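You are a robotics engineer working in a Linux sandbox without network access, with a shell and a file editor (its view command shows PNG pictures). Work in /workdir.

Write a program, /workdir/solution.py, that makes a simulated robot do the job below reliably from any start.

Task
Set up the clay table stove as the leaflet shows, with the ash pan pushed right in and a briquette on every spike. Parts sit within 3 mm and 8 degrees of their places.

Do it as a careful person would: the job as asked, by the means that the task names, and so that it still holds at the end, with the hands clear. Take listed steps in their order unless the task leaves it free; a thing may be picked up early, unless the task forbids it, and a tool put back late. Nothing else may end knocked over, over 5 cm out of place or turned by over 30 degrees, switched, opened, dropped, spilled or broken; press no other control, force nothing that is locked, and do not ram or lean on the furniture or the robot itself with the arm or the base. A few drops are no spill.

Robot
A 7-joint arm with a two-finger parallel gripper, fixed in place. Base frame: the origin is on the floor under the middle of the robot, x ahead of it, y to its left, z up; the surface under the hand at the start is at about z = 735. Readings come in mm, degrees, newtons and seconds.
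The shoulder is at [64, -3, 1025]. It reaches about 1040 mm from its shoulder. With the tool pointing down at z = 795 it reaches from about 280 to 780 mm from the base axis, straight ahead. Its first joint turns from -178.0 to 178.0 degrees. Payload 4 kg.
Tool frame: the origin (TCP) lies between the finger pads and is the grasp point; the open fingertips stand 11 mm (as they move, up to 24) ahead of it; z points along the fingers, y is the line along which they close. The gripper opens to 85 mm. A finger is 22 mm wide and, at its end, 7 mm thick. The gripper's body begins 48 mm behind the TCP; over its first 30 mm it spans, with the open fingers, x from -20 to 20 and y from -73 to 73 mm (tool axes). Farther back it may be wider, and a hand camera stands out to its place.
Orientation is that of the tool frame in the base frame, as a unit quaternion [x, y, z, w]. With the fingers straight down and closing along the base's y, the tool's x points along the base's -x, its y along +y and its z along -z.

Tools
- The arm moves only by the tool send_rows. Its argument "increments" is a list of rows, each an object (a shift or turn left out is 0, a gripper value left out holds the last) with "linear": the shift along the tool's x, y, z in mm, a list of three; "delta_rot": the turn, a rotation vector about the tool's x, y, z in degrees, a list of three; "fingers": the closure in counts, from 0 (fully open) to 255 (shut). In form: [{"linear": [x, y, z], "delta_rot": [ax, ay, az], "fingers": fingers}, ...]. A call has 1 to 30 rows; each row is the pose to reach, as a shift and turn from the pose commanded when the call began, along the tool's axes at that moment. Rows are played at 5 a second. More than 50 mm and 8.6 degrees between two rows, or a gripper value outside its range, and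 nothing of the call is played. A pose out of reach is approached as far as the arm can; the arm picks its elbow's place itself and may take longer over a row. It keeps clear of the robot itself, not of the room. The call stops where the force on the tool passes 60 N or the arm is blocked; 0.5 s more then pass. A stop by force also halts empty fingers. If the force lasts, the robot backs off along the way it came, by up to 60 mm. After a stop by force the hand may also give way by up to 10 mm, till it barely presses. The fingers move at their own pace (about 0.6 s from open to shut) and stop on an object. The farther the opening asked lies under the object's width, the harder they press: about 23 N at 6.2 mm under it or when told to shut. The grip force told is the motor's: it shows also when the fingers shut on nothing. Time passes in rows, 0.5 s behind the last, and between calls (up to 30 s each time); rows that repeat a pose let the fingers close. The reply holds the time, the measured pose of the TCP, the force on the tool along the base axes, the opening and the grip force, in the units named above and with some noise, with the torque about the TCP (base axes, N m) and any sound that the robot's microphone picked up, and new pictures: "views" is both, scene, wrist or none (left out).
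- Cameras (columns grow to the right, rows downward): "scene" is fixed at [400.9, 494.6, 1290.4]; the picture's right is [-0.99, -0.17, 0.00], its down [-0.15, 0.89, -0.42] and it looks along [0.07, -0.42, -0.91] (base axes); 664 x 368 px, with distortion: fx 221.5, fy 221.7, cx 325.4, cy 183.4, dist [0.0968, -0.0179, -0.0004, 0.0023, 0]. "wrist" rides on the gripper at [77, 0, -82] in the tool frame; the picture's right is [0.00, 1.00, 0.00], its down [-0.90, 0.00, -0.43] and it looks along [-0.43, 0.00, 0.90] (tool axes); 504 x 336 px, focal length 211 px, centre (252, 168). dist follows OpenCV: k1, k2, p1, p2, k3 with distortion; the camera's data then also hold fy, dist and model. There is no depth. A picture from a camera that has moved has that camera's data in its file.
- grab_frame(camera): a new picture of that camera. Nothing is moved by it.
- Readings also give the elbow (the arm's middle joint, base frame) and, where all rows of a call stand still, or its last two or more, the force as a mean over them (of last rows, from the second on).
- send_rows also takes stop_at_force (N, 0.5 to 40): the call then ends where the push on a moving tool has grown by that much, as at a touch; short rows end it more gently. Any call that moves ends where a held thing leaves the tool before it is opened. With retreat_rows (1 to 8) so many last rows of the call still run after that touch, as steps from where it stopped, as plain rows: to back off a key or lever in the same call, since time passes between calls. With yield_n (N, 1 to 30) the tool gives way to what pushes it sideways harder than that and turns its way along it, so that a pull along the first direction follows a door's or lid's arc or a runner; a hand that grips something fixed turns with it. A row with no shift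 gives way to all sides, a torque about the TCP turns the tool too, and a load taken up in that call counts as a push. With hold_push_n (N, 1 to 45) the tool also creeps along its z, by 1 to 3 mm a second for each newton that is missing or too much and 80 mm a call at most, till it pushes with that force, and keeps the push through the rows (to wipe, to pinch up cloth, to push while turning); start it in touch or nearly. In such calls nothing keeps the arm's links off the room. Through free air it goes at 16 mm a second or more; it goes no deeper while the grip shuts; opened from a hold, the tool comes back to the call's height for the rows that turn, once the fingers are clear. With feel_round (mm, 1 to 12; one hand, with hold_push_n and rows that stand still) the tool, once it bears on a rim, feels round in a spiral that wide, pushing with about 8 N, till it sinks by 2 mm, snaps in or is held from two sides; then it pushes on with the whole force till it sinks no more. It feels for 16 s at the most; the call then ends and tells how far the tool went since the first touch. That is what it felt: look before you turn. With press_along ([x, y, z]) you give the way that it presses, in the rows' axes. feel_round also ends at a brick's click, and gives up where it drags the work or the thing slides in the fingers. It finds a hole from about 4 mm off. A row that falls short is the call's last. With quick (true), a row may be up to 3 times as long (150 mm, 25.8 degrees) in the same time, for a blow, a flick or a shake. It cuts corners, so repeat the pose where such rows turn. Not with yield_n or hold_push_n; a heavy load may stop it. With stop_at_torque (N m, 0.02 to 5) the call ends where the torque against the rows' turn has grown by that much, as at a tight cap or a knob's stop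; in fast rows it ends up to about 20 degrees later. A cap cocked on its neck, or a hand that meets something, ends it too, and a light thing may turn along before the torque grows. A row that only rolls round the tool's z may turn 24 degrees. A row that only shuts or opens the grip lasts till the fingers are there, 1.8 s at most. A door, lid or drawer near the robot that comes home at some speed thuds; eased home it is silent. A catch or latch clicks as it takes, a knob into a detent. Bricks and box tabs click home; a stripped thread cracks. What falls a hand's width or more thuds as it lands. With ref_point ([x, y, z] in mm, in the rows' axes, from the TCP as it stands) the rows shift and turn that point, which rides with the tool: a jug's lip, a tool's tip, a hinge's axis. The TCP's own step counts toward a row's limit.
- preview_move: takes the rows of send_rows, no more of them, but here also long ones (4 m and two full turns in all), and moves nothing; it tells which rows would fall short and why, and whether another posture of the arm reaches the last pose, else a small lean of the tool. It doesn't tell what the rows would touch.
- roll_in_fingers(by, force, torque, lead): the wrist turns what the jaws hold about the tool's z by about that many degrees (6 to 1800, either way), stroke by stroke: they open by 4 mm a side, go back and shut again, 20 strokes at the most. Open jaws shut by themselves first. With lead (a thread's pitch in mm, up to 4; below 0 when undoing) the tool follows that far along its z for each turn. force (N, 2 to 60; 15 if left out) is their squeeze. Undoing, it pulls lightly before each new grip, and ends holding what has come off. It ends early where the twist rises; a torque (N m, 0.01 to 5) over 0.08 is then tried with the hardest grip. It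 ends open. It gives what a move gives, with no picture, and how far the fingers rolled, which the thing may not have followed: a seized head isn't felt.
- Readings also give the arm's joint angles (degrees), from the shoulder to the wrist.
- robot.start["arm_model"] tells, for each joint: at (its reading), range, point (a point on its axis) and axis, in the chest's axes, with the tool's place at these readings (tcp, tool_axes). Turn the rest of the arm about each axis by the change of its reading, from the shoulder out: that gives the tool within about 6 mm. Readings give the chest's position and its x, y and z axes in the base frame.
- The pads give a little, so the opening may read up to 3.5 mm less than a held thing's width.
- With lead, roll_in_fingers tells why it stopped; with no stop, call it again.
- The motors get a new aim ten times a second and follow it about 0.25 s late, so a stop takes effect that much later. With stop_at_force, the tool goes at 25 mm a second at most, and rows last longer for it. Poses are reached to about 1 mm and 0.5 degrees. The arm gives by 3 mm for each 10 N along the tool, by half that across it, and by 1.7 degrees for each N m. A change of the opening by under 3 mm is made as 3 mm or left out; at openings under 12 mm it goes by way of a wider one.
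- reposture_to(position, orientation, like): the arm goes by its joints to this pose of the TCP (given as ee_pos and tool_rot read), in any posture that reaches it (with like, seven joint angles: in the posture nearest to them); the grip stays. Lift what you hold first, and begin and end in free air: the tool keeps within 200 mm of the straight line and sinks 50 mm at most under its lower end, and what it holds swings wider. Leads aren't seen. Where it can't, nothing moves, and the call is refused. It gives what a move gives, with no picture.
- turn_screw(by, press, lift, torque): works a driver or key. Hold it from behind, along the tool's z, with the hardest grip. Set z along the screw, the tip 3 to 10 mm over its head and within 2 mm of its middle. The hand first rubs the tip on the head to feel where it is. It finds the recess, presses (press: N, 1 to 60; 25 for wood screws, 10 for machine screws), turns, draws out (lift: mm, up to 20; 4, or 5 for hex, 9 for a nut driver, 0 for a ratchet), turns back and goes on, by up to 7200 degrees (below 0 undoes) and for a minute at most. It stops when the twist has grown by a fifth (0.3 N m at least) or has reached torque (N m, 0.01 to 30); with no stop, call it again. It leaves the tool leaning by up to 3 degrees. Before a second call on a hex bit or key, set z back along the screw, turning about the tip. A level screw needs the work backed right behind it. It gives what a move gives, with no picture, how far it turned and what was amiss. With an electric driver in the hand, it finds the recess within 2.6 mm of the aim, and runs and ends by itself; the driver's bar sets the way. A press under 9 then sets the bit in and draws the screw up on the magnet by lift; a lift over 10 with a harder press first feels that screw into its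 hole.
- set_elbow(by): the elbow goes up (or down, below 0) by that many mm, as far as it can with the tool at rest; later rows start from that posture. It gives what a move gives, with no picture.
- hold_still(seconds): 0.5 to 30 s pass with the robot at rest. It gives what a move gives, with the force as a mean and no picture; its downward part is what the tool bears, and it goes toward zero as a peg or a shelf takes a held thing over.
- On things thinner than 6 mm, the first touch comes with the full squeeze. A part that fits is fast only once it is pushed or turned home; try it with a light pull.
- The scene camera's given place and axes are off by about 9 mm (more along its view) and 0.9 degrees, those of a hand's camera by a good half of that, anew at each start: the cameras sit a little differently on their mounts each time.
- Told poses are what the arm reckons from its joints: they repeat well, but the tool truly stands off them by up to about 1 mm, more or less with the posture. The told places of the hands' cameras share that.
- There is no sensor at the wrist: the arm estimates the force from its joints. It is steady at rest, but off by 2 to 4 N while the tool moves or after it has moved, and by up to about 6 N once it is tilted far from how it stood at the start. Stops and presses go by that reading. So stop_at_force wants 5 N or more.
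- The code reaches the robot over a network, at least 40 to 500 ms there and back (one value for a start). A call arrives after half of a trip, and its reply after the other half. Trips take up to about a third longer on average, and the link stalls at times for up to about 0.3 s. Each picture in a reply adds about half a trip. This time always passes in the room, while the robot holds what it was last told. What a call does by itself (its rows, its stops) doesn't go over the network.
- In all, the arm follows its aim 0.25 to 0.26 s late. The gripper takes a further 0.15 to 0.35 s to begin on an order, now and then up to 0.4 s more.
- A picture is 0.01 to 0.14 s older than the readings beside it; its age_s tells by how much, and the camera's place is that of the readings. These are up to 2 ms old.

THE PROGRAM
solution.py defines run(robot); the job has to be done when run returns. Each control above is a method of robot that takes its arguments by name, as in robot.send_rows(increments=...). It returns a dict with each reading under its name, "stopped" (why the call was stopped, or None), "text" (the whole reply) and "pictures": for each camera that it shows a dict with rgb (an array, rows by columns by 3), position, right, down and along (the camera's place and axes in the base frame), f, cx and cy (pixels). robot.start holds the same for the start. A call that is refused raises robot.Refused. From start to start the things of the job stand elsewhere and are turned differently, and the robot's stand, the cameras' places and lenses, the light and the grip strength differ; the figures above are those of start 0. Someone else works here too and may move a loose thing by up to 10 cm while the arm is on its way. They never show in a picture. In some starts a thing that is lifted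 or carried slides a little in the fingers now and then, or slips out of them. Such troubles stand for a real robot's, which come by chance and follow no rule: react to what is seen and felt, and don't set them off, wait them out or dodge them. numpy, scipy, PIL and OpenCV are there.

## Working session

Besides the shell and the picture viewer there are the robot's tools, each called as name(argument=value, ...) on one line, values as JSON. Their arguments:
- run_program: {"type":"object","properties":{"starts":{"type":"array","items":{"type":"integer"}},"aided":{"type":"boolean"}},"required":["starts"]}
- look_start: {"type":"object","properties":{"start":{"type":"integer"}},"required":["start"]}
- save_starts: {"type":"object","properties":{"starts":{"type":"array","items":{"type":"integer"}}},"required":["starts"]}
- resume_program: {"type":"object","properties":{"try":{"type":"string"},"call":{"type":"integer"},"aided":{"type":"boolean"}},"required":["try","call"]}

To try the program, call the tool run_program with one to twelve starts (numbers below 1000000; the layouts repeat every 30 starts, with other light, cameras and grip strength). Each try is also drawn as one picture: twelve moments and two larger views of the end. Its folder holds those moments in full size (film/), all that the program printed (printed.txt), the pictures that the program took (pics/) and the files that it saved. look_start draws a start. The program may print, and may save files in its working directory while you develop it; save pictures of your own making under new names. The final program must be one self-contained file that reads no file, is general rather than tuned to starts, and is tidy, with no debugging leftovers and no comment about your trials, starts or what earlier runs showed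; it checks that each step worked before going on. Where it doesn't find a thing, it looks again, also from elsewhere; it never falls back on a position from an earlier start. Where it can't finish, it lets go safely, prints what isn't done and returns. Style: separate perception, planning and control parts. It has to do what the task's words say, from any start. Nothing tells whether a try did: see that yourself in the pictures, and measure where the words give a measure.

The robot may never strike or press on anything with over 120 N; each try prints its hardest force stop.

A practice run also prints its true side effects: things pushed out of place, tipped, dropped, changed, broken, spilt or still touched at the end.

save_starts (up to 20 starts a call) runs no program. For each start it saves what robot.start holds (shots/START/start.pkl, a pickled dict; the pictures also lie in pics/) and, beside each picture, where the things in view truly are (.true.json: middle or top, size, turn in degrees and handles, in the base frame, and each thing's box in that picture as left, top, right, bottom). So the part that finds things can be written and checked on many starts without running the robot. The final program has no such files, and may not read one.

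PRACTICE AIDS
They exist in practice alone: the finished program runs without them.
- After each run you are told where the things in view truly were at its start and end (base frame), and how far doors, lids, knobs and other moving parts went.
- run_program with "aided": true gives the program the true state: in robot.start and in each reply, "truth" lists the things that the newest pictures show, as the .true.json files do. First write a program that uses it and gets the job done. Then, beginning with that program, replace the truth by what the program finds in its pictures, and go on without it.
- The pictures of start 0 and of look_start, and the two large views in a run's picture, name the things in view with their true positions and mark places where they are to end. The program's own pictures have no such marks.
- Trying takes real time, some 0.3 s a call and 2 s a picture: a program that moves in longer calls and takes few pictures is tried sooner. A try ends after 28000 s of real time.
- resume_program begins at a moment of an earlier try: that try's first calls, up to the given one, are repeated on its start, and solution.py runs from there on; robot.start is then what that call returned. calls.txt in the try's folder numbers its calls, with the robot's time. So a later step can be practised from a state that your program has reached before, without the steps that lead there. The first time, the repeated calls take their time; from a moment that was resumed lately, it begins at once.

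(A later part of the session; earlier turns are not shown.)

```bash
cd /workdir; cat src/e_control.py
```

```text
# =============================================================================
# Control
# =============================================================================

class Setback(Exception):
    """A step did not go as planned; the scene has to be looked at again."""


class OutOfReach(Setback):
    """The arm stopped short of a pose without touching anything."""


class Arm:
    """Moves the tool through poses in the base frame and keeps the latest readings."""

    OPENINGS = (0.0, 8.3, 17.9, 32.0, 45.1, 57.9, 72.0, 85.0)
    COUNTS = (255, 230, 200, 160, 120, 80, 40, 0)
    ROWS_PER_CALL = 30

    def __init__(self, robot):
        self.robot, self.reading = robot, robot.start
        self.reach = Reach(robot.start)
        self.aim = self.pose
        self.camera = Camera(robot.start["pictures"]["wrist"], self.pose)

    @property
    def pose(self):
        pose = shift(*self.reading["ee_pos"])
        pose[:3, :3] = Rotation.from_quat(self.reading["tool_rot"]).as_matrix()
        return pose

    @property
    def opening(self):
        return self.reading["opening"]

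    @property
    def azimuth(self):
        return bearing(self.reach.wrist(self.aim))

    @property
    def is_twisted(self):
        """Whether the elbow has wandered off to one side or the wrist has flipped over."""
        return np.abs(np.subtract(self.reading["joint angles"], self.reach.joints(self.pose))).max() > 50

    def _play(self, poses, opening=None, **options):
        """Plays the poses as rows. Returns False where a stop ended them early."""
        for first in range(0, len(poses), self.ROWS_PER_CALL):
            batch = poses[first:first + self.ROWS_PER_CALL]
            steps = [inverse(self.aim) @ pose for pose in batch]
            rows = [{"linear": origin(step).tolist(), "delta_rot": rotation_vector(step).tolist()} for step in steps]
            if opening is not None:
                for row in rows:
                    row["fingers"] = int(round(np.interp(opening, self.OPENINGS, self.COUNTS)))
            self.reading = self.robot.send_rows(increments=rows, **options)
            self.aim = batch[-1]
            if self.reading["stopped"]:
                self.aim = self.pose
                return False
            if "out of reach" in self.reading["text"] or distance(self.aim, self.pose) > 25:
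                self.aim = self.pose
                raise OutOfReach("the arm fell short of a pose")
        return True

    def _line(self, start, end, step):
        """Poses from start to end, eased at both ends. The camera never swings through the robot's side."""
        (lean0, side0), (lean1, side1) = lean_and_side(start), lean_and_side(end)
        arm0, arm1 = (bearing(origin(pose) - self.reach.shoulder) for pose in (start, end))
        side0, side1 = arm0 + wrap(side0 - arm0), arm1 + wrap(side1 - arm1)
        if abs(wrap(side1 - side0)) < 10:
            side1 = side0 + wrap(side1 - side0)

        def pose_at(share):
            orientation = turn(z=side0 + share * (side1 - side0)) @ turn(*(lean0 + share * (lean1 - lean0))) @ hand(0)
            position = origin(start) + share * (origin(end) - origin(start))
            return self.reach.within_reach(located(orientation, position))

        eighths = list(itertools.pairwise(map(pose_at, np.linspace(0, 1, 9))))
        pace = max(max(distance(a, b) / step, angle_between(a, b) / min(8.0, step / 4)) for a, b in eighths)
        count = max(1, math.ceil(1.6 * 8 * pace))
        return [pose_at(share) for share in (1 - np.cos(np.pi * np.arange(1, count + 1) / count)) / 2]

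    def move(self, *stations, step=45.0, opening=None):
        """Goes through the stations in free air."""
        poses, last = [], self.aim
        for station in stations:
            if distance(last, station) + angle_between(last, station) > 0.05:
                poses += self._line(last, station, step)
                last = poses[-1]
        if not self._play(poses + [last], opening):
            raise Setback(f"a move was stopped ({self.reading['stopped']})")
        lag = inverse(self.aim) @ self.pose
        self.aim = self.aim @ shift(*0.6 * origin(lag)) @ turn(*0.6 * rotation_vector(lag))

    def settle_at(self, pose):
        """Goes to a pose close by, and corrects until the readings agree with it."""
        for _ in range(4):
            self.move(pose, step=15)
            if distance(self.pose, pose) < 0.4 and angle_between(self.pose, pose) < 0.3:
                break

    def feel_to(self, pose, last=10.0, force=8.0):
        """Goes straight to the pose, slowly over the `last` mm. Returns False where it met something before."""
        start, length = self.aim, distance(self.aim, pose)
        slow = min(last, length)
        ways = [*np.linspace(0, length - slow, math.ceil((length - slow) / 6) + 1)[1:],
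                *np.linspace(length - slow, length, math.ceil(slow / 2) + 1)[1:], length]
        swing = rotation_vector(inverse(start) @ pose)
        poses = [located(start @ turn(*share * swing), origin(start) + share * (origin(pose) - origin(start)))
                 for share in np.array(ways) / max(length, 1e-6)]
        return self._play(poses, stop_at_force=force)

    def feel_round(self, radius=4.0, force=10.0):
        """Feels downwards for a hole or a peg, in a spiral."""
        self._play([self.aim] * 3, hold_push_n=force, feel_round=radius, press_along=(-UP @ self.aim[:3, :3]).tolist())
        self.aim = self.pose

    def set_opening(self, opening):
        self._play([self.aim] * 3, opening)

    def look(self):
        self._play([self.aim], views="wrist")
        return View(self.reading["pictures"]["wrist"], self.pose, self.opening, self.camera)

    def straighten(self, height):
        """Brings the arm, by its joints, into a plain posture with the elbow up and the hand at that height."""
        for radius in (560, 500, 420):
            position = self.reach.shoulder + radius * heading(self.azimuth)
            pose = at_height(located(hand(self.azimuth, 12), position), height)
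            try:
                self.reading = self.robot.reposture_to(position=origin(pose).tolist(), like=self.reach.joints(pose),
                                                       orientation=Rotation.from_matrix(pose[:3, :3]).as_quat().tolist())
            except self.robot.Refused:
                continue
            self.aim = self.pose
            return

    def camera_at(self, position, orientation):
        """The tool pose with that orientation which puts the camera at the position."""
        return located(orientation, position - apply(orientation, origin(self.camera.mount)))

    def vantage(self, target, side, away, lean=25):
        """A tool pose from which the camera, turned to that side, has the target in the middle of its picture."""
        outwards = bearing(target - self.reach.shoulder)
        poses = []
        for extra in (0, 10, -10, 20, -20, 30, -30):
            orientation = turn(*extra * heading(outwards - 90)) @ hand(side, lean)
            poses.append(self.camera_at(target - away * (orientation @ self.camera.mount)[:3, 2], orientation))
        return min(poses, key=lambda pose: round(min(self.reach.strain(pose), 99) / 3))


class Job:
    """Puts the parts in their places one after the other, and starts a step afresh where it goes wrong."""

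    TABLE_HEIGHT, SURVEY_HEIGHT, FREE_HEIGHT = 735.0, 1110.0, 1075.0
    # Stations of the camera: x, y, and the side of the hand that it is on.
    SURVEY = ((530, -130, -90), (530, 90, -90), (530, 20, 90), (530, 220, 90), (530, 400, 90), (530, 560, 90))
    SECOND_SURVEY = ((480, -330, -90), (680, -200, -20), (700, 30, 0), (680, 300, 20), (600, 520, 40), (380, 600, 110))
    ATTEMPTS = 12
    HEADROOM = 22.0

    def __init__(self, robot):
        self.arm = Arm(robot)
        self.scene = self.planner = None
        self.held, self.grip, self.grasp = None, None, None
        self.hints, self.attempts = [], collections.Counter()

    # ----- Getting about -----

    def lowest(self, tool):
        """The height of the lowest point of the hand, and of what it holds, with the tool at that pose."""
        points = hand_shape(round(self.arm.opening)).corners
        if self.held:
            points = np.vstack([points, apply(self.grasp, self.held.shape.corners)])
        return apply(tool, points)[:, 2].min()

    def overhead(self, tool):
        """The pose, raised until it is above everything on the bench."""
        top = self.scene.top if self.scene else self.TABLE_HEIGHT + 200
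        return raised(tool, max(0.0, top + self.HEADROOM - self.lowest(tool)))

    def untwist(self):
        arm = self.arm
        if arm.is_twisted:
            with contextlib.suppress(OutOfReach):
                arm.move(self.overhead(arm.aim), at_height(arm.aim, max(arm.aim[2, 3], self.FREE_HEIGHT)))
            arm.straighten(self.FREE_HEIGHT)

    def travel(self, tool, opening=None):
        if not self.held:
            self.untwist()
        self.arm.move(self.overhead(self.arm.aim), self.overhead(tool), tool, opening=opening)

    def look_from(self, tool):
        with contextlib.suppress(OutOfReach):
            self.travel(tool, opening=85)
        return self.arm.look()

    # ----- Finding things -----

    def sweep(self, stations):
        """Views of the bench from above, beginning at the nearer end."""
        poses = [self.arm.camera_at((x, y, self.SURVEY_HEIGHT), hand(side, 25)) for x, y, side in stations]
        if distance(self.arm.aim, poses[-1]) < distance(self.arm.aim, poses[0]):
            poses.reverse()
        return [self.look_from(pose) for pose in poses]

    def look_around(self, target, stations):
        """Views of a point; each station is the camera's side relative to the arm, its distance, and a lean."""
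        outwards, views = bearing(target - self.arm.reach.shoulder), []
        if stations[0][0] * self.arm.reading["joint angles"][6] < 0:
            stations = stations[::-1]
        for side, away, lean in stations:
            tool = self.arm.reach.within_reach(self.overhead(self.arm.vantage(target, outwards + side, away, lean)))
            while clearance(Thing(hand_shape(85), tool), self.scene.bounds) < 10:
                tool = raised(tool, 20)
            views.append(self.look_from(tool))
        return views

    def look_into_stove(self):
        mouth = apply(self.scene.stove.pose, (0, 0, STOVE_HEIGHT))
        return self.look_around(mouth, ((80, 200, 15), (0, 200, 30), (-80, 200, 15)))

    def study_stove(self, stove):
        """Close views of the stove from several sides, with which its pose and the camera's are refined."""
        mouth = apply(stove.pose, (0, 0, STOVE_HEIGHT))
        return self.look_around(mouth, ((95, 200, 10), (0, 270, 30), (0, 170, 15), (-95, 200, 10)))

    def find_bench(self):
        """Finds the stove, calibrates the camera on it, and finds the loose parts."""
        views = []
        for stations in (self.SURVEY, self.SECOND_SURVEY):
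            views += self.sweep(stations)
            stove = max(find_stove(views, self.TABLE_HEIGHT + BOARD_THICKNESS), key=evidence)
            self.scene = Scene(stove)
            views += self.study_stove(stove)
            stove = max(facings(calibrate(self.arm.camera, stove, views), views), key=evidence)
            stove = calibrate(self.arm.camera, stove, views)
            if stove.support > BELIEVED:
                self.scene = Scene(stove)
                self.planner = Planner(self.scene, self.arm.reach)
                self.scene.find_loose(views)
                self.study_small_things(lambda thing: tilt(thing.pose) > 3)
                return
        raise Setback("the stove was not found")

    def find_stove_again(self, views):
        """Follows the stove to where it has been moved, if it can be seen there."""
        scene = self.scene
        stove = min(find_stove(views, scene.level), key=lambda way: angle_between(way.pose, scene.stove.pose))
        if stove.support > FAINT:
            motion = stove.pose @ inverse(scene.stove.pose)
            parts = [Thing(thing.shape, motion @ thing.pose) for thing in scene.placed.values()]
            stove = fit(stove, views + self.study_stove(stove), parts, ON_A_SURFACE)
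            if stove.support > CONFIRMED:
                scene.move_stove(stove)

    def find_again(self):
        """Looks for the loose parts anew, from more and more places while one is not accounted for."""
        scene, views = self.scene, self.sweep(self.SURVEY)
        if scene.lacks_stove(views, scene.things(scene.stove)):
            self.find_stove_again(views)
        known = [thing for thing in scene.loose if thing not in scene.refuted]
        hints = known + self.hints + [Thing(seat.shape, seat.pose) for seat in self.open_seats()]
        scene.find_loose(views, hints)
        for more in (self.look_into_stove, lambda: self.sweep(self.SECOND_SURVEY)):
            if any(map(scene.missing, KIT)):
                views += more()
                scene.find_loose(views, hints)
        self.study_small_things(lambda thing: tilt(thing.pose) > 3 or all(
            distance(thing.pose, other.pose) > 3 for other in known))

    def study_small_things(self, is_doubtful):
        """Looks at doubtful briquettes and pan rests from both of their ends and from one side."""
        for thing in [thing for thing in self.scene.loose if thing.shape.is_small and is_doubtful(thing)]:
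            outwards = bearing(thing.centre - self.arm.reach.shoulder)
            side = wrap(bearing(thing.pose[:3, 2]) - outwards, 180) if 20 < tilt(thing.pose) < 160 else 0.0
            stations = ((side, 200, -10), (side, 200, 55), (side - math.copysign(80, side), 180, 15))
            self.scene.settle(thing, self.look_around(thing.centre, stations))

    # ----- Taking and leaving -----

    def take(self, thing, grip):
        """Grips the thing after a last look from just above, and lifts it clear of its support."""
        arm, tool = self.arm, thing.pose @ grip.tool
        above = max(thing.corners[:, 2].max() + 20, self.scene.level + 75) - self.lowest(tool)
        self.travel(grip.backed_off(tool, above), opening=grip.opening)
        if not self.scene.follow(thing, arm.look()):
            raise Setback(f"things are not where they were around the {thing.shape.name}")
        if self.planner.cost_to_take(thing, grip) == math.inf:
            raise Setback(f"there is no room to take the {thing.shape.name} that way")
        self.close_on(thing, grip, above)
        self.held, self.grip, self.grasp = thing, grip, inverse(arm.pose) @ thing.pose
        self.grasp[1, 3] = inverse(grip.tool)[1, 3]  # The fingers have centred it between them.
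        self.scene.loose.remove(thing)
        arm.move(raised(arm.aim, 30), step=12)

    def close_on(self, thing, grip, above):
        """Comes down to the thing from that far above it and shuts the fingers on it."""
        arm, tool = self.arm, thing.pose @ grip.tool
        arm.settle_at(grip.backed_off(tool, above))
        if not grip.along_fingers or arm.feel_to(grip.backed_off(tool, 35), last=0):
            arm.feel_to(tool, last=8)
        if distance(arm.pose, tool) > 4:
            self.back_off(grip)
            raise Setback(f"the hand met something on its way to the {thing.shape.name}")
        arm.set_opening(0)
        if not max(1.5, grip.width - 6) < arm.opening < grip.width + 6:
            arm.set_opening(grip.opening)
            self.back_off(grip)
            raise Setback(f"the fingers did not close on the {thing.shape.name}")

    def back_off(self, grip):
        self.arm.move(grip.backed_off(self.arm.aim, 35), grip.backed_off(self.arm.aim, 65), step=20)

    def has_hold(self):
        return self.arm.opening > max(1.5, self.grip.width - 8)

    def check_hold(self):
        if not self.has_hold():
            raise Setback(f"the {self.held.shape.name} slipped out of the fingers")

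    def measure_grasp(self):
        """Sees how the part sits in the fingers now. Returns the stove's apparent shift in the same picture."""
        view = self.arm.look()
        self.check_hold()
        found = find_in_hand(self.held.shape, self.grasp, view, self.scene.things())
        if found.support > FAINT and not self.grip.blind:
            self.grasp = inverse(self.arm.pose) @ found.pose
        others = [found, *self.scene.things(self.scene.stove)]
        if self.scene.lacks_stove([view], others):
            raise Setback("the stove is not where it was")
        return self.scene.drift([view], others)

    def tool_for(self, pose):
        """The tool pose that gives the held part that pose."""
        return pose @ inverse(self.grasp)

    def line_up(self, goal, lead):
        """Brings the held part to its lead in front of the goal. Returns the goal as the camera has it there."""
        arm = self.arm
        drift = self.measure_grasp()
        for _ in range(3):
            tool = self.tool_for(drift @ shift(*lead) @ goal)
            arm.move(at_height(tool, max(tool[2, 3], arm.aim[2, 3])), step=20)
            if distance(arm.aim, tool) > 3 and not arm.feel_to(tool, last=0):
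                arm.move(raised(arm.aim, 25), step=15)
            drift = self.measure_grasp()
            if distance(self.tool_for(drift @ shift(*lead) @ goal), arm.pose) < 3:
                break
        else:
            raise Setback(f"the {self.held.shape.name} could not be lined up")
        if self.planner.cost_to_leave(None, replace(self.grip, tool=inverse(self.grasp)), goal, lead) == math.inf:
            raise Setback(f"the {self.held.shape.name} sits too badly in the fingers")
        arm.settle_at(self.tool_for(drift @ shift(*lead) @ goal))
        return drift @ goal

    def lower(self, end, last):
        """Feels the held part down to where the tool is at `end`. A wide part is centred once more on the way."""
        arm = self.arm
        if not self.held.shape.is_small:
            if not arm.feel_to(raised(end, 4), last=last - 4):
                return
            arm.settle_at(raised(end, 4))
        arm.feel_to(raised(end, -0.8), last=last)

    def put(self, goal, lead, on_peg=False):
        """Carries the held part to the goal, feels it home and lets go of it."""
        arm = self.arm
        self.travel(self.overhead(self.tool_for(shift(*lead) @ goal)))
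        for again in (False, True):
            end = self.tool_for(self.line_up(goal, lead))
            start = arm.aim
            if math.hypot(*lead[:2]) < 1 or arm.feel_to(raised(end, lead[2]), last=0, force=10):
                self.lower(end, last=min(lead[2], 26))
            if again and on_peg and self.has_hold() and 5 < distance(arm.pose, end) < lead[2]:
                arm.feel_round()
            self.check_hold()
            if distance(arm.pose, end) < 5:
                return self.let_go()
            arm.move(start, step=15)
        raise Setback(f"the {self.held.shape.name} would not go into its place")

    def let_go(self):
        """Opens the fingers and backs off. Returns the thing where it was left."""
        thing = Thing(self.held.shape, self.arm.pose @ self.grasp)
        self.hints, self.held = [thing], None
        self.arm.set_opening(self.grip.release)
        self.back_off(self.grip)
        return thing

    def make_way(self, things):
        """Puts one of the loose things, or one that hems it in, on a free spot, better placed for what is to come."""
        plan = self.planner.way_out(things)
        if not plan:
            raise Setback(f"there is no way to take the {things[0].shape.name}")
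        self.take(plan.thing, plan.grip)
        self.put(plan.goal, 20 * UP)
        self.find_again()

    def free_hand(self):
        """Leaves the hand empty and above the bench. A part that it still holds goes back where it came from."""
        arm = self.arm
        if self.held and self.has_hold():
            tool = self.tool_for(self.held.pose)
            self.untwist()
            self.travel(self.overhead(tool))
            if arm.feel_to(raised(tool, 20), last=0):
                arm.feel_to(raised(tool, -3), last=23)
            self.let_go()
        self.held = None
        with contextlib.suppress(OutOfReach):
            arm.move(self.overhead(arm.aim), step=20)

    # ----- The steps of the leaflet -----

    def open_seats(self):
        return [seat for seat in seats(self.scene) if seat.name not in self.scene.placed]

    def push_home(self, thing, seat):
        """Takes the ash pan, which lies in its slot, by the handle once more and pushes it straight to its stop."""
        arm, inwards = self.arm, seat.pose[:3, 0]
        thing = Thing(ASH_PAN, shift(*(origin(thing.pose) - origin(seat.pose)) * [1, 1, 0]) @ seat.pose)
        grip = self.planner.pushing_grip(thing, seat.pose)
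        home = seat.pose @ grip.tool
        self.travel(raised(thing.pose @ grip.tool, 60), opening=grip.opening)
        self.close_on(thing, grip, 60)
        if arm.feel_to(shift(*-12 * inwards) @ home, last=0, force=12):
            arm.settle_at(shift(*-12 * inwards) @ home)
            arm.feel_to(shift(*6 * inwards) @ home, last=18)
        arm.set_opening(grip.release)
        self.back_off(grip)

    def inspect(self, seat, left):
        """The part as it is seen now; `left` is how the hand left it."""
        scene, expected = self.scene, Thing(seat.shape, seat.pose)
        if seat.shape.is_small:
            self.travel(self.overhead(self.arm.aim), opening=85)
            found = scene.seated(expected, [self.arm.look()])
            if found.support > BELIEVED and seat.is_filled(found):
                return found
        views = self.look_around(expected.centre, ((50, 250, 20), (0, 260, 40), (-50, 250, 20)))
        found = likelier(scene.seated(expected, views), scene.seated(left, views))
        if found.support < FAINT:
            raise Setback(f"the {seat.shape.name} is not seen in its place")
        return found

    def review(self):
        """Checks the parts in place once more, before the grill pan hides them."""
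        scene, views = self.scene, self.look_into_stove()
        for seat in seats(scene):
            if seat.name in scene.placed:
                found = scene.seated(scene.placed[seat.name], views)
                if found.shown > 40 and (found.support < ABSENT or seat.errors(found)[0] > 4):
                    del scene.placed[seat.name]
                    self.hints = [found]
                    raise Setback(f"the {seat.name} has left its place")

    def attempt(self, seat):
        """One move towards filling the seat. The part counts as placed only once it is seen there."""
        scene, planner = self.scene, self.planner
        blockers = planner.in_the_way(seat)
        parts = [thing for thing in blockers or scene.loose if thing.shape is seat.shape]
        if len(blockers) > min(1, len(parts)):
            return self.make_way([thing for thing in blockers if thing not in parts] or blockers)
        if not parts:
            raise Setback(f"no {seat.shape.name} was found")
        thing = min(parts, key=seat.errors)
        if seat.is_entered(thing):
            scene.loose.remove(thing)
            self.travel(self.overhead(self.arm.vantage(thing.centre, self.arm.azimuth, 200)))
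        else:
            if seat.shape is GRILL_PAN and not blockers:
                self.review()
            plan = planner.fill(seat, parts)
            if not plan:
                return self.make_way(parts)
            self.take(plan.thing, plan.grip)
            thing = self.put(plan.goal, seat.lead, on_peg=seat.shape.is_small)
        if seat.shape is ASH_PAN:
            self.push_home(thing, seat)
        thing = self.inspect(seat, thing)
        if seat.is_filled(thing, at_a_pinch=self.attempts[seat.name] > 3):
            scene.placed[seat.name] = thing
        else:
            scene.loose.append(thing)

    def set_up(self):
        self.arm.straighten(max(self.arm.pose[2, 3], self.FREE_HEIGHT))
        self.find_bench()
        upset = False
        while self.open_seats():
            seat = self.open_seats()[0]
            self.attempts[seat.name] += 1
            if self.attempts[seat.name] > self.ATTEMPTS:
                raise Setback(f"the {seat.name} could not be put in its place")
            try:
                if upset:
                    self.free_hand()
                    self.find_again()
                    upset = False
                self.attempt(seat)
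            except (Setback, self.arm.robot.Refused) as setback:
                print(f"{seat.name}: {setback}")
                upset = True


def run(robot):
    job = Job(robot)
    try:
        job.set_up()
        print("The stove is set up.")
    except (Setback, robot.Refused) as trouble:
        undone = ", ".join(seat.name for seat in job.open_seats()) if job.scene else "any of the parts"
        print(f"Stopped: {trouble}. Not put in place: {undone}.")
    try:
        job.free_hand()
    except (Setback, robot.Refused) as trouble:
        print(f"The hand could not be freed: {trouble}.")
```

```bash
cd /workdir; cat src/a_geometry.py src/b_models.py
```

```text
"""Sets up the clay table stove: ash pan, grate, briquettes, pan rests, grill pan.

Lengths are in mm, angles in degrees, poses are 4x4 matrices in the base frame.
The file has five parts: geometry, models, perception, planning, control.
"""
import collections
import contextlib
import functools
import itertools
import math
from dataclasses import dataclass, replace

import cv2
import numpy as np
from scipy import fft
from scipy.spatial import ConvexHull
from scipy.spatial.transform import Rotation


# =============================================================================
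# Geometry
# =============================================================================

UP = np.array([0.0, 0.0, 1.0])


def shift(x=0.0, y=0.0, z=0.0):
    pose = np.eye(4)
    pose[:3, 3] = x, y, z
    return pose


def turn(x=0.0, y=0.0, z=0.0):
    """The pose that turns by the rotation vector (x, y, z)."""
    pose = np.eye(4)
    pose[:3, :3] = cv2.Rodrigues(np.radians([float(x), float(y), float(z)]))[0]
    return pose


def inverse(pose):
    return np.linalg.inv(pose)


def apply(pose, points):
    return np.asarray(points, float) @ pose[:3, :3].T + pose[:3, 3]


def origin(pose):
    return pose[:3, 3]


def located(pose, position):
    """The same orientation at another position."""
    pose = pose.copy()
    pose[:3, 3] = position
    return pose


def raised(pose, by):
    return shift(z=by) @ pose


def at_height(pose, z):
    return raised(pose, z - pose[2, 3])


def rotation_vector(pose):
    return Rotation.from_matrix(pose[:3, :3]).as_rotvec(degrees=True)


def wrap(angle, period=360.0):
    return (angle + period / 2) % period - period / 2


def bearing(vector):
    return math.degrees(math.atan2(vector[1], vector[0]))


def heading(angle):
    return np.array([math.cos(math.radians(angle)), math.sin(math.radians(angle)), 0.0])


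def yaw(pose):
    return bearing(pose[:3, 0])


def tilt(pose):
    return math.degrees(math.acos(np.clip(pose[2, 2], -1, 1)))


def distance(a, b):
    return float(np.linalg.norm(origin(a) - origin(b)))


def angle_between(a, b):
    return float(np.linalg.norm(rotation_vector(inverse(a) @ b)))


def hand(side, lean=0.0):
    """Tool orientation: camera towards bearing `side`, fingers pointing `lean` out of plumb that way."""
    return turn(z=side) @ turn(y=-lean) @ turn(x=180)


def lean_and_side(pose):
    """Splits a tool orientation into a lean (a level rotation vector, as seen from the side) and the camera's side."""
    axis = np.cross(-UP, pose[:3, 2])
    size = np.linalg.norm(axis)
    lean = axis / max(size, 1e-9) * math.degrees(math.atan2(size, -pose[2, 2]))
    side = yaw(turn(*-lean) @ pose)
    return apply(turn(z=-side), lean), side


# =============================================================================
# Models
# =============================================================================

def polygon(radius, z, sides, centre=(0.0, 0.0)):
    angles = np.arange(sides) * 2 * np.pi / sides
    return np.c_[centre[0] + radius * np.cos(angles), centre[1] + radius * np.sin(angles), np.full(sides, z)]


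def rectangle(x0, x1, y0, y1, z):
    return np.array([[x0, y0, z], [x1, y0, z], [x1, y1, z], [x0, y1, z]], float)


def box(x0, x1, y0, y1, z0, z1):
    return np.vstack([rectangle(x0, x1, y0, y1, z0), rectangle(x0, x1, y0, y1, z1)])


def prism(radius, z0, z1, sides=12, centre=(0.0, 0.0)):
    return np.vstack([polygon(radius, z0, sides, centre), polygon(radius, z1, sides, centre)])


def wall(*rings, pieces):
    """Cuts a closed wall, given by the rings of its cross-section's corners, into convex pieces."""
    return [np.vstack([ring[np.arange(k * len(ring) // pieces, (k + 1) * len(ring) // pieces + 1) % len(ring)]
                       for ring in rings]) for k in range(pieces)]


def line(a, b, count):
    """Samples of a straight edge, as rows of a point and a direction."""
    a, b = np.array(a, float), np.array(b, float)
    shares = np.arange(1, count + 1)[:, None] / (count + 1)
    return np.c_[a + (b - a) * shares, np.tile((b - a) / np.linalg.norm(b - a), (count, 1))]


def loop(corners, spacing):
    ends = zip(corners, np.roll(corners, -1, axis=0))
    return np.vstack([line(a, b, max(2, int(np.linalg.norm(b - a) / spacing))) for a, b in ends])


def circle(radius, z, count, centre=(0.0, 0.0)):
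    spokes = polygon(1.0, 0.0, count)
    return np.c_[polygon(radius, z, count, centre), np.cross(UP, spokes)]


def uprights(lower, upper, count):
    return np.vstack([line(a, b, count) for a, b in zip(lower, upper)])


def rod(a, b, radius, count):
    """Samples of a round rod, as rows of a point, a direction and the radius."""
    return np.c_[line(a, b, count), np.full(count, radius)]


class Shape:
    """A rigid part: convex solids for hiding and collisions, sharp edges and round rods for seeing it.

    The origin is the middle of its underside. It looks the same after a turn by `period` about z.
    """

    def __init__(self, name, solids, edges=(), rods=(), period=360):
        self.name, self.solids, self.period = name, solids, period
        self.edges = np.vstack([np.zeros((0, 6)), *edges])
        self.rods = np.vstack([np.zeros((0, 7)), *rods])
        self.corners = np.vstack(solids)
        self.centre = (self.corners.min(0) + self.corners.max(0)) / 2
        self.radius = np.linalg.norm(self.corners - self.centre, axis=1).max()
        self.is_small = self.radius < 40
        faces = [np.unique(ConvexHull(solid).equations.round(4), axis=0) for solid in solids]
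        self.faces = np.vstack(faces)
        self.first_faces = np.cumsum([0, *map(len, faces[:-1])])

    def skin(self):
        """Points spread over and through its solids."""
        shares = np.linspace(0, 1, 7)[:, None, None, None]
        points = np.vstack([(solid[:, None] * shares + solid * (1 - shares)).reshape(-1, 3) for solid in self.solids])
        spacing = np.where(np.linalg.norm(points, axis=1, keepdims=True) < 70, 5, 14)
        _, first = np.unique(np.c_[np.round(points / spacing), spacing], axis=0, return_index=True)
        return np.vstack([self.corners, points[first]])

    def contours(self, eye):
        """Samples of its edges and of its rods' outlines as they appear from `eye`."""
        points, directions, radii = np.split(self.rods, (3, 6), axis=1)
        across = np.cross(directions, eye - points)
        ratios = radii / np.linalg.norm(across, axis=1, keepdims=True).clip(radii)
        middles = points + np.cross(across, directions) * ratios ** 2
        aside = across * ratios * np.sqrt(1 - ratios ** 2)
        outlines = [np.c_[middles + side * aside, directions][ratios[:, 0] < 1] for side in (1, -1)]
        return np.vstack([self.edges, *outlines])

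    def _heights(self, points):
        return self.faces[:, :3] @ points.T + self.faces[:, 3:]

    def hides(self, points, eye, shrink):
        """Which lines of sight pass through it, made smaller by `shrink` all round."""
        climb = self.faces[:, :3] @ (eye - points).T
        crossing = -(self._heights(points) + shrink) / np.where(np.abs(climb) < 1e-9, 1e-9, climb)
        enter = np.maximum.reduceat(np.where(climb < 0, crossing, 0.0), self.first_faces).clip(0, None)
        leave = np.minimum.reduceat(np.where(climb >= 0, crossing, 1.0), self.first_faces).clip(None, 1)
        return (enter < leave).any(0)

    def gaps(self, points):
        """A lower bound on each point's distance from it, below zero inside."""
        return np.maximum.reduceat(self._heights(points), self.first_faces).min(0)


@dataclass(eq=False)
class Thing:
    shape: Shape
    pose: np.ndarray
    support: float = 0.0
    shown: int = 0

    @property
    def centre(self):
        return apply(self.pose, self.shape.centre)

    @property
    def corners(self):
        return apply(self.pose, self.shape.corners)

    def gaps(self, points):
        return self.shape.gaps(apply(inverse(self.pose), points))

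    def gap_to(self, other):
        if np.linalg.norm(self.centre - other.centre) > self.shape.radius + other.shape.radius + 60:
            return 60.0
        return min(a.gaps(apply(b.pose, b.shape.skin)).min() for a, b in ((self, other), (other, self)))


STOVE_RADIUS, STOVE_HEIGHT, LEDGE_HEIGHT, SLOT_FLOOR = 112.8, 100.0, 46.0, 12.5
PINS = [99.0 * heading(angle)[:2] for angle in (30, 150, 270)]
SPIKES = [54.0 * heading(angle)[:2] for angle in range(0, 360, 60)]
GRATE_THICKNESS, BRIQUETTE_HEIGHT, REST_HEIGHT, BOARD_THICKNESS = 5.0, 52.0, 26.0, 10.0
SLOT_PITCH = 18


def stove_shape():
    """The slot for the ash pan opens towards -x."""
    mouth, lip, ledge = (polygon(97, z, 6) for z in (STOVE_HEIGHT, 95.3, LEDGE_HEIGHT))
    foot = np.vstack([polygon(104, 0, 24), polygon(108.2, LEDGE_HEIGHT, 24)])
    cheek = np.vstack([foot[foot[:, 1] > 43], rectangle(-94, 94, 43, 44, 0), rectangle(-99, 99, 43, 44, LEDGE_HEIGHT)])
    solids = wall(polygon(STOVE_RADIUS, STOVE_HEIGHT, 24), polygon(108.2, LEDGE_HEIGHT, 24), mouth, ledge, pieces=6)
    solids += [cheek, cheek * [1, -1, 1], box(60, 104, -43, 43, 0, LEDGE_HEIGHT), box(-102, 60, -43, 43, 0, SLOT_FLOOR)]
    solids += [prism(5, STOVE_HEIGHT, 112, 8, pin) for pin in PINS]
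    edges = [circle(STOVE_RADIUS, STOVE_HEIGHT, 60), loop(mouth, 12), loop(lip, 12), loop(ledge, 12),
             uprights(ledge, lip, 3)]
    for z in (SLOT_FLOOR, LEDGE_HEIGHT):
        edges += [line((-65, y, z), (60, y, z), 8) for y in (-43, 43)] + [line((60, -43, z), (60, 43, z), 6)]
    rods = [rod((*pin, STOVE_HEIGHT), (*pin, 111), 5.0, 3) for pin in PINS]
    return Shape("stove", solids, edges, rods)


def board_shape():
    """The kit's board, with its rail along the side towards +x."""
    top = rectangle(-160, 160, -440, 440, BOARD_THICKNESS)
    solids = [box(-160, 160, -440, 440, 0, BOARD_THICKNESS), box(150, 160, -440, 440, 0, 26)]
    return Shape("board", solids, [line(top[3], top[0], 60), line(top[0], top[1], 20), line(top[2], top[3], 20)])


def ash_pan_shape():
    """The handle points towards -x."""
    rim, floor = rectangle(-60, 97.2, -38.5, 38.5, 23.4), rectangle(-57.5, 95.5, -35.7, 35.7, 3.5)
    plate, handle = box(-68.5, -66.2, -46.6, 46.6, 0, 30.5), box(-98.3, -68.5, -9, 9, 5, 23.3)
    solids = wall(rim, rectangle(-59, 97, -37.2, 37.2, 0), rectangle(-59, 96.2, -37.5, 37.5, 23.4), floor, pieces=4)
    solids += [box(-66, 95, -35, 35, 0, 3.5), plate, handle]
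    edges = [loop(floor, 10), loop(handle[4:], 5), line(plate[4], plate[7], 10), line(plate[5], plate[6], 10),
             uprights(plate[[0, 3]], plate[[4, 7]], 4)]
    rods = [rod(rim[k], rim[(k + 1) % 4], 0.8, (10, 5)[k % 2]) for k in range(4)]
    return Shape("ash pan", solids, edges, rods)


def grate_shape():
    edges = [loop(polygon(93.5, GRATE_THICKNESS - 0.5, 6), 9), circle(9, 62, 12)]
    for angle in range(30, 360, 60):
        edges += [circle(size, GRATE_THICKNESS - 0.5, 6, reach * heading(angle))
                  for reach, size in ((30, 4.7), (48, 5.7), (67, 5.7))]
    solids = [prism(93.5, 0, GRATE_THICKNESS - 0.5, 6), prism(5, 4, 46, 8), prism(9, 46, 62)]
    solids += [prism(3.8, 4, 22, 6, spike) for spike in SPIKES]
    rods = [rod((0, 0, 8), (0, 0, 44), 5.0, 4), rod((0, 0, 46), (0, 0, 62), 9.0, 4)]
    rods += [rod((*spike, 6), (*spike, 19), 4.0, 2) for spike in SPIKES]
    return Shape("grate", solids, edges, rods, period=60)


def briquette_shape():
    bottom, top = polygon(20, 0, 6), polygon(20, BRIQUETTE_HEIGHT, 6)
    edges = [loop(top, 4), loop(bottom, 6), uprights(bottom, top, 6), circle(6.25, 0, 10),
             circle(6.25, BRIQUETTE_HEIGHT, 10)]
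    return Shape("briquette", [np.vstack([bottom, top])], edges, period=60)


def rest_shape():
    edges = [circle(11, REST_HEIGHT, 18), circle(12, 24.5, 18), circle(12, 0, 18), circle(6, 0, 12)]
    solid = np.vstack([prism(12, 0, 24.5, 18), polygon(11, REST_HEIGHT, 18)])
    return Shape("pan rest", [solid], edges, [rod((0, 0, 0), (0, 0, 24.5), 12.0, 5)], period=0)


def dome_height(radius):
    return 3.5 + 57 * math.sqrt(1 - (radius / 86) ** 2)


def handle_rods():
    bars = [rod((end * 141.5, -18, 33), (end * 141.5, 18, 33), 2.8, 8) for end in (1, -1)]
    return bars + [rod((end * 127, side * 27.3, 28), (end * 138, side * 24, 32), 2.8, 3)
                   for end in (1, -1) for side in (1, -1)]


def grill_pan_shape():
    """The handles point along x. The slots in the dome look like thin dark rods."""
    solids = wall(polygon(125, 30, 24), polygon(121.3, 30, 24), polygon(116, 3.5, 24), polygon(118, 0, 24), pieces=24)
    solids += [prism(116, 0, 3), np.vstack([polygon(radius, dome_height(radius) - 1, 16) for radius in (85, 72, 52, 20)])]
    solids += [box(end * 124, end * 144, -30, 30, 26, 28) for end in (1, -1)]
    edges = [circle(125, 30, 72), circle(121.3, 30, 48), circle(114.9, 3.5, 48), circle(85.4, 6.5, 48)]
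    slots = [rod(*(radius * heading(angle) + dome_height(radius) * UP for radius in (middle - 3, middle + 3)), 0.95, 1)
             for angle in range(0, 360, SLOT_PITCH) for middle in (40, 54, 66)]
    return Shape("grill pan", solids, edges, handle_rods() + slots, period=180)


def fingertip_reach(opening):
    """How far the fingertips stand ahead of the TCP."""
    return float(np.interp(opening, (24, 35, 50, 70, 85), (24, 22.8, 20.6, 16, 11)))


@functools.cache
def fingers_shape(opening):
    """Fingers and palm in the tool frame: what the hand camera sees of the hand."""
    inner, tip = opening / 2, fingertip_reach(opening)
    pad = box(-11, 11, inner, inner + 7.5, tip - 37.5, tip)
    back = np.vstack([rectangle(-8, 8, inner + 7, inner + 10, tip - 4),
                      box(-8, 8, inner + 7, inner + 14, tip - 40, tip - 10)])
    link = np.vstack([rectangle(-14, 14, inner + 3, inner + 16, tip - 37),
                      rectangle(-14, 14, inner + 2, inner + 32, tip - 48),
                      rectangle(-20, 20, 0.4 * inner, inner + 32, tip - 60),
                      box(-20, 20, 5, max(inner + 31, 62), -87, -63)])
    sides = [part * [1, side, 1] for part in (pad, back, link) for side in (1, -1)]
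    return Shape("fingers", sides + [box(-20, 20, -30, 30, -65, -48)])


@functools.cache
def hand_shape(opening):
    """The whole hand in the tool frame: fingers, body, wrist and camera."""
    body = [prism(38, -125, -65, 8), prism(47, -260, -125, 8), box(38, 110, -27, 27, -125, -72)]
    return Shape("hand", fingers_shape(opening).solids + body)


STOVE, BOARD, ASH_PAN, GRATE = stove_shape(), board_shape(), ash_pan_shape(), grate_shape()
BRIQUETTE, REST, GRILL_PAN = briquette_shape(), rest_shape(), grill_pan_shape()
REST_SOCKET = Shape("socket", REST.solids, [circle(6, 0, 24)])
PAN_HANDLES = Shape("handles", GRILL_PAN.solids, rods=handle_rods())
KIT = {GRILL_PAN: 1, GRATE: 1, ASH_PAN: 1, BRIQUETTE: len(SPIKES), REST: len(PINS)}

# Unseen bodies in the stove's frame: the table, the space behind the board, and the ash pan's way into its slot.
TABLE = Shape("table", [box(-900, 900, -1200, 1200, -60, -BOARD_THICKNESS)])
BACKDROP = Shape("backdrop", [np.vstack([rectangle(140, 400, -700, 700, -10), rectangle(295, 400, -700, 700, 270)])])
RUNWAY = Shape("runway", [box(-340, -100, -54, 54, 8, 150)])
```

```bash
cd /workdir; cat src/d_planning.py
```

```text
# =============================================================================
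# Planning
# =============================================================================

def beyond(excess, scale):
    """The cost of going past a comfortable limit."""
    return (max(0.0, excess) / scale) ** 2


class Reach:
    """Which tool poses the arm takes comfortably, with its elbow up."""

    def __init__(self, start):
        model = start["arm_model"]
        joints = np.array(model["point"])
        self.shoulder = np.r_[joints[0, :2], joints[1, 2]] + start["chest position"]
        self.upper, self.fore, self.hand = np.linalg.norm(np.diff([*joints[1::2], model["tcp"]], axis=0), axis=1)
        self.longest = 0.992 * (self.upper + self.fore)
        self.shortest = np.linalg.norm(self.upper * heading(0) + self.fore * heading(141))

    def wrist(self, pose):
        return apply(pose, (0, 0, -self.hand)) - self.shoulder

    def joints(self, pose):
        """The seven joint angles, for a wrist within the arm's length."""
        wrist = self.wrist(pose)
        span = min(np.linalg.norm(wrist), self.longest)
        inner = np.arccos(np.clip([(self.upper ** 2 + span ** 2 - self.fore ** 2) / (2 * self.upper * span),
                                   (span ** 2 - self.upper ** 2 - self.fore ** 2) / (2 * self.upper * self.fore)], -1, 1))
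        lift, bend = math.degrees(math.atan2(math.hypot(*wrist[:2]), wrist[2]) - inner[0]), math.degrees(inner[1])
        rest = turn(y=-lift - bend) @ turn(z=-bearing(wrist)) @ pose @ turn(z=180)
        return [bearing(wrist), lift, 0.0, bend, -bearing(rest[:2, 2]), tilt(rest), -bearing(rest[2, :2] * [-1, 1])]

    def strain(self, pose):
        """Near 0 for an easy pose, infinite for one that is not to be tried."""
        _, _, _, bend, twist, nod, roll = self.joints(pose)
        if np.linalg.norm(self.wrist(pose)) > self.longest + 0.1 or bend > 140 or not 6 < nod < 108:
            return math.inf
        if abs(twist) > 110 or abs(roll) > 150:
            return math.inf
        return ((roll / 100) ** 4 + (twist / 70) ** 2 + beyond(36 - bend, 8) + beyond(26 - bend, 2)
                + beyond(bend - 130, 6) + beyond(18 - nod, 8))

    def within_reach(self, pose):
        """The pose, moved towards the robot or away from it as far as the arm's length demands."""
        wrist = self.wrist(pose)
        radius = math.hypot(*wrist[:2])
        near, far = (math.sqrt(max(0.0, span ** 2 - wrist[2] ** 2)) for span in (self.shortest, self.longest))
        return shift(*(np.clip(radius, near, far) - radius) * heading(bearing(wrist))) @ pose


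@dataclass
class Grip:
    """A way to hold a part: the tool's pose in the part's frame, and the openings that go with it."""
    tool: np.ndarray
    width: float
    opening: float
    release: float
    cost: float = 0.0
    along_fingers: bool = False
    blind: bool = False

    def backed_off(self, tool, by):
        """A pose on the way to or from the part."""
        slant = min(by, 35.0) if self.along_fingers else 0.0
        return raised(tool @ shift(z=-slant), by - slant)


def pinch(point, orientation, depth, width):
    """The tool's pose with the fingertips `depth` beyond the point."""
    return located(orientation, point) @ shift(z=depth - fingertip_reach(width))


def grips_for(thing):
    """The ways in which the thing may be held, whether or not there is room for them."""
    if thing.shape is ASH_PAN:
        for side, lean in ((0, 15), (0, 25), (0, 5), (0, -5), (180, -15)):
            for opening in (40, 28):
                yield Grip(pinch((-83.5, 0, 6.5), hand(side, lean), 0, 18), 18, opening, 30,
                           abs(lean - 15) / 15 + (opening < 40), blind=side == 180)
    elif thing.shape is GRATE:
        for side, lean in itertools.product(range(0, 360, 30), (15, 25, 5)):
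            yield Grip(pinch((0, 0, 54), hand(side, lean), 12, 18), 18, 44, 34, abs(lean - 15) / 15)
    elif thing.shape is GRILL_PAN:
        for angle, way in itertools.product((*range(30, 151, 15), *range(210, 331, 15)), (1, -1)):
            orientation = turn(z=angle) @ turn(y=15) @ hand(90 * way)
            yield Grip(pinch(116 * heading(angle) + [0, 0, 4], orientation, 0, 4), 4, 17, 17,
                       2 * (angle % 180 in (30, 150)), along_fingers=True)
    elif tilt(thing.pose) < 25:
        top, width, sides = (BRIQUETTE_HEIGHT - 11, 34.7, 60) if thing.shape is BRIQUETTE else (REST_HEIGHT - 8.5, 24, 30)
        for side, lean, spare in itertools.product(range(0, 360, sides), (12, 22, 32, 2, -12), (22, 11)):
            yield Grip(pinch((0, 0, top), hand(side, lean), thing.shape.corners[:, 2].max() - top, width), width,
                       width + spare, width + 7, abs(lean - 12) / 12 + (spare < 22))
    else:
        yield from grips_for_fallen(thing)


def grips_for_fallen(thing):
    """Grips on a briquette or a pan rest that is not standing: across it, or by its ends."""
    sides = bearing(thing.pose[:3, 2]) + np.arange(0, 360, 90 if tilt(thing.pose) < 165 else 30)
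    rolls = (0, 20, -20) if thing.shape is REST else (0,)
    for side, roll, lean in itertools.product(sides, rolls, range(-30, 61, 10)):
        orientation = inverse(thing.pose) @ turn(z=side) @ turn(x=roll) @ hand(0, lean)
        if not 0.2 < abs(orientation[2, 1]) < 0.98:
            width = np.ptp(thing.shape.corners @ orientation[:3, 1])
            for depth, spare in itertools.product((9, 3), (20, 9)):
                yield Grip(pinch(thing.shape.centre, orientation, depth, width), width, width + spare, width + 12,
                           2 * (depth < 9) + (spare < 20) + abs(roll) / 10 + (lean - 10) ** 2 / 1000)


def ways_down(thing, grip, angles):
    """Orientations in which a held thing may be put down, each with its cost.

    It is tipped from upright by one of the angles about the line between the fingers; with no angles it stays as it
    lies. A small thing may be let go a little short of that, and rocks the rest of the way.
    """
    if not angles:
        return [(0.0, thing.pose)]
    closing = grip.tool[:3, 1]
    slacks = {BRIQUETTE: (0, 8, -8, 16, -16), REST: (0, 10, -10, 20, -20)}.get(thing.shape, (0,))
    return [((slack / 9) ** 2, turn(*(angle + slack) * closing))
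            for angle in angles for slack in slacks if abs(closing[2]) < 0.3]


def clearance(body, obstacles):
    """The smallest gap between a thing and the obstacles, up to 12 mm."""
    points, gap = apply(body.pose, body.shape.skin), 12.0
    for obstacle in obstacles:
        corners = obstacle.corners
        near = points[((points > corners.min(0) - gap) & (points < corners.max(0) + gap)).all(1)]
        if len(near):
            gap = min(gap, obstacle.gaps(near).min())
            if obstacle.shape.is_small:
                gap = min(gap, body.gaps(corners).min())
    return gap


@dataclass
class Seat:
    """A place for a part. It is lined up at `lead` from there and let go at `short` from there."""
    name: str
    shape: Shape
    pose: np.ndarray
    lead: tuple
    short: tuple = (0, 0, 0)

    def turns(self):
        """The poses in which the part is let go, all alike but for the part's symmetry."""
        return [shift(*self.short) @ self.pose @ turn(z=angle) for angle in range(0, 360, self.shape.period or 30)]

    def errors(self, thing):
        """How far the thing is from this place: in mm, and in degrees."""
        offset = inverse(self.pose) @ thing.pose
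        twist = abs(wrap(yaw(offset), self.shape.period)) if self.shape.period else 0.0
        return float(np.linalg.norm(thing.centre - apply(self.pose, self.shape.centre))), math.hypot(tilt(offset), twist)

    def is_filled(self, thing, at_a_pinch=False):
        """Whether the thing is within 3 mm and 8 degrees of this place, with a margin for the errors of seeing."""
        away, askew = self.errors(thing)
        return away < 2.7 and askew < 7 if at_a_pinch else away < 2.2 and askew < 5.5

    def is_entered(self, thing):
        """Whether the thing needs no more carrying: it is in place, or it is the ash pan part way into its slot."""
        x, y, z = origin(inverse(self.pose) @ thing.pose)
        sliding = self.shape is ASH_PAN and x > -75 and math.hypot(y, z) < 6 and self.errors(thing)[1] < 6
        return sliding or self.is_filled(thing)


def seats(scene):
    """The places in the leaflet's order."""
    stove = scene.stove.pose
    inwards = stove[:3, 0]
    yield Seat("ash pan", ASH_PAN, stove @ shift(-38, 0, SLOT_FLOOR - 0.5), -135 * inwards + 5 * UP, -50 * inwards)
    yield Seat("grate", GRATE, stove @ shift(z=LEDGE_HEIGHT), 64 * UP)
    off_centre = (origin(scene.placed.get("grate", scene.stove).pose) - origin(stove)) * [1, 1, 0]
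    for number, spike in enumerate(sorted(SPIKES, key=lambda spike: -spike[0]), 1):
        pose = shift(*0.7 * off_centre) @ stove @ shift(*spike, LEDGE_HEIGHT + GRATE_THICKNESS)
        yield Seat(f"briquette {number}", BRIQUETTE, pose, 28 * UP)
    for number, pin in enumerate(PINS, 1):
        yield Seat(f"pan rest {number}", REST, stove @ shift(*pin, STOVE_HEIGHT), 22 * UP)
    yield Seat("grill pan", GRILL_PAN, stove @ shift(z=STOVE_HEIGHT + REST_HEIGHT) @ turn(z=90), 12 * UP)


@dataclass
class Plan:
    thing: Thing
    grip: Grip
    goal: np.ndarray
    cost: float


class Planner:
    """Chooses grips and goals that the arm reaches and that leave the hand room."""

    def __init__(self, scene, reach):
        self.scene, self.reach = scene, reach

    def tightness(self, grip, tool, opening, thing):
        """The cost of bringing the hand to that pose, with that opening, to take or leave the thing."""
        strain = self.reach.strain(tool)
        if strain + self.reach.strain(grip.backed_off(tool, 45)) == math.inf:
            return math.inf
        obstacles, gap = self.scene.obstacles(thing), math.inf
        for by in (7 if grip.along_fingers else 0, 20, 50, 90):
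            gap = min(gap, clearance(Thing(hand_shape(round(opening)), grip.backed_off(tool, by)), obstacles))
            if gap < 0.5:
                return math.inf
        return strain + beyond(6 - gap, 1.5)

    def cost_to_take(self, thing, grip):
        return grip.cost + self.tightness(grip, thing.pose @ grip.tool, grip.opening, thing)

    def cost_to_leave(self, thing, grip, goal, lead):
        tool = goal @ grip.tool
        return self.reach.strain(shift(*lead) @ tool) + self.tightness(grip, tool, grip.release, thing)

    def best_goal(self, thing, grip, goals, lead, limit):
        """The cheapest of the goals for a thing held with that grip, as (cost, goal), if it is under the limit."""
        best = (limit, None)
        options = [(cost + self.reach.strain(goal @ grip.tool), cost, goal) for cost, goal in goals if cost < limit]
        for bound, cost, goal in sorted(options, key=lambda option: option[0]):
            if bound >= best[0]:
                break
            cost += self.cost_to_leave(thing, grip, goal, lead)
            if cost < best[0]:
                best = (cost, goal)
        return best

    def takings(self, things):
        """All ways to take one of the things, as plans without a goal, the cheapest first."""
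        plans = [Plan(thing, grip, None, self.cost_to_take(thing, grip)) for thing in things for grip in grips_for(thing)]
        return sorted((plan for plan in plans if plan.cost < math.inf), key=lambda plan: plan.cost)

    def transfer(self, takings, goals, lead):
        """The best plan that goes on from one of the takings to a goal, or None. `goals` lists a taking's goals."""
        best = Plan(None, None, None, math.inf)
        for taking in takings:
            if taking.cost >= best.cost:
                break
            cost, goal = self.best_goal(taking.thing, taking.grip, goals(taking), lead, best.cost - taking.cost)
            if goal is not None:
                best = replace(taking, goal=goal, cost=taking.cost + cost)
        return best if best.thing else None

    def fill(self, seat, parts):
        """The best plan that brings one of the parts to the seat, or None."""
        takings = self.takings([part for part in parts if tilt(part.pose) < 25])
        goals = [(0.0, goal) for goal in seat.turns()]
        return self.transfer([taking for taking in takings if not taking.grip.blind], lambda taking: goals, seat.lead)

    def pushing_grip(self, pan, home):
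        """A grip near the end of the ash pan's handle that leaves the hand room all the way in."""
        grips = [Grip(pinch((-87, 0, 6.5), hand(0, lean), 0, 18), 18, 34, 28, abs(lean - 15) / 5) for lean in (15, 20, 10)]
        return min(grips, key=lambda grip: self.cost_to_take(pan, grip) + self.cost_to_leave(pan, grip, home, 60 * UP))

    def runway(self):
        return Thing(RUNWAY, self.scene.stove.pose)

    def in_the_way(self, seat):
        """Loose things that lie in the place, or where the part has to pass."""
        spaces = [Thing(seat.shape, seat.pose), Thing(seat.shape, shift(*seat.lead) @ seat.pose)]
        if seat.shape is ASH_PAN:
            spaces.append(self.runway())
        return [thing for thing in self.scene.loose if any(thing.gap_to(space) < 0 for space in spaces)]

    def spare_spots(self, thing):
        """Some free spots on the board, each with the turns in which the thing fits there, roomy and near ones first."""
        scene = self.scene
        others = scene.things(thing) + ([] if "ash pan" in scene.placed else [self.runway()])
        spots = apply(scene.board.pose, [(x, y, 25) for x in range(-130, 100, 30) for y in range(-400, 401, 30)])
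        rooms = np.min([other.gaps(spots) for other in others], axis=0).clip(None, 150)
        radii = np.linalg.norm((spots - self.reach.shoulder)[:, :2], axis=1)
        merits = rooms - np.linalg.norm(spots - thing.centre, axis=1) / 15 - np.abs(radii - 560) / 4
        count, spacing = (5, 70) if thing.shape.is_small else (16, 20)
        angles = range(-90, 91, 30) if thing.shape is ASH_PAN else range(0, 360, 30)
        found = []
        for index in np.argsort(-merits):
            spot = shift(*spots[index, :2])
            if len(found) < count and rooms[index] > 45 and all(distance(spot, other) > spacing for other, _ in found):
                places = {angle: Thing(thing.shape, spot @ resting(thing.shape, turn(z=angle), scene.level))
                          for angle in angles}
                fitting = [angle for angle, place in places.items() if scene.on_board(place.corners).all()
                           and all(place.gap_to(other) > 10 for other in others)]
                found += [(spot, fitting)] if fitting else []
        return found

    def set_aside(self, thing):
        """A plan that leaves the thing on a free spot: standing if it can be, else nearer to that, else as it lies."""
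        def goals(taking):
            return [(cost, spot @ resting(thing.shape, turn(z=angle) @ orientation, self.scene.level))
                    for cost, orientation in ways_down(thing, taking.grip, tipped) for angle in angles]

        stages = [(0, 180) if thing.shape is BRIQUETTE else (0,)]
        stages += [(90, -90)] if tilt(thing.pose) > 165 else []
        stages += [()] if tilt(thing.pose) > 25 else []
        takings = self.takings([thing])
        for tipped, (spot, angles) in itertools.product(stages, self.spare_spots(thing) if takings else []):
            if plan := self.transfer(takings, goals, 20 * UP):
                return plan
        return None

    def way_out(self, parts):
        """A plan that sets one of the parts aside, or else a loose thing that is next to one, or None."""
        gaps = {thing: min(thing.gap_to(part) for part in parts) for thing in self.scene.loose if thing not in parts}
        neighbours = sorted((thing for thing in gaps if gaps[thing] < 60), key=gaps.get)
        return next(filter(None, map(self.set_aside, [*parts, *neighbours])), None)
```

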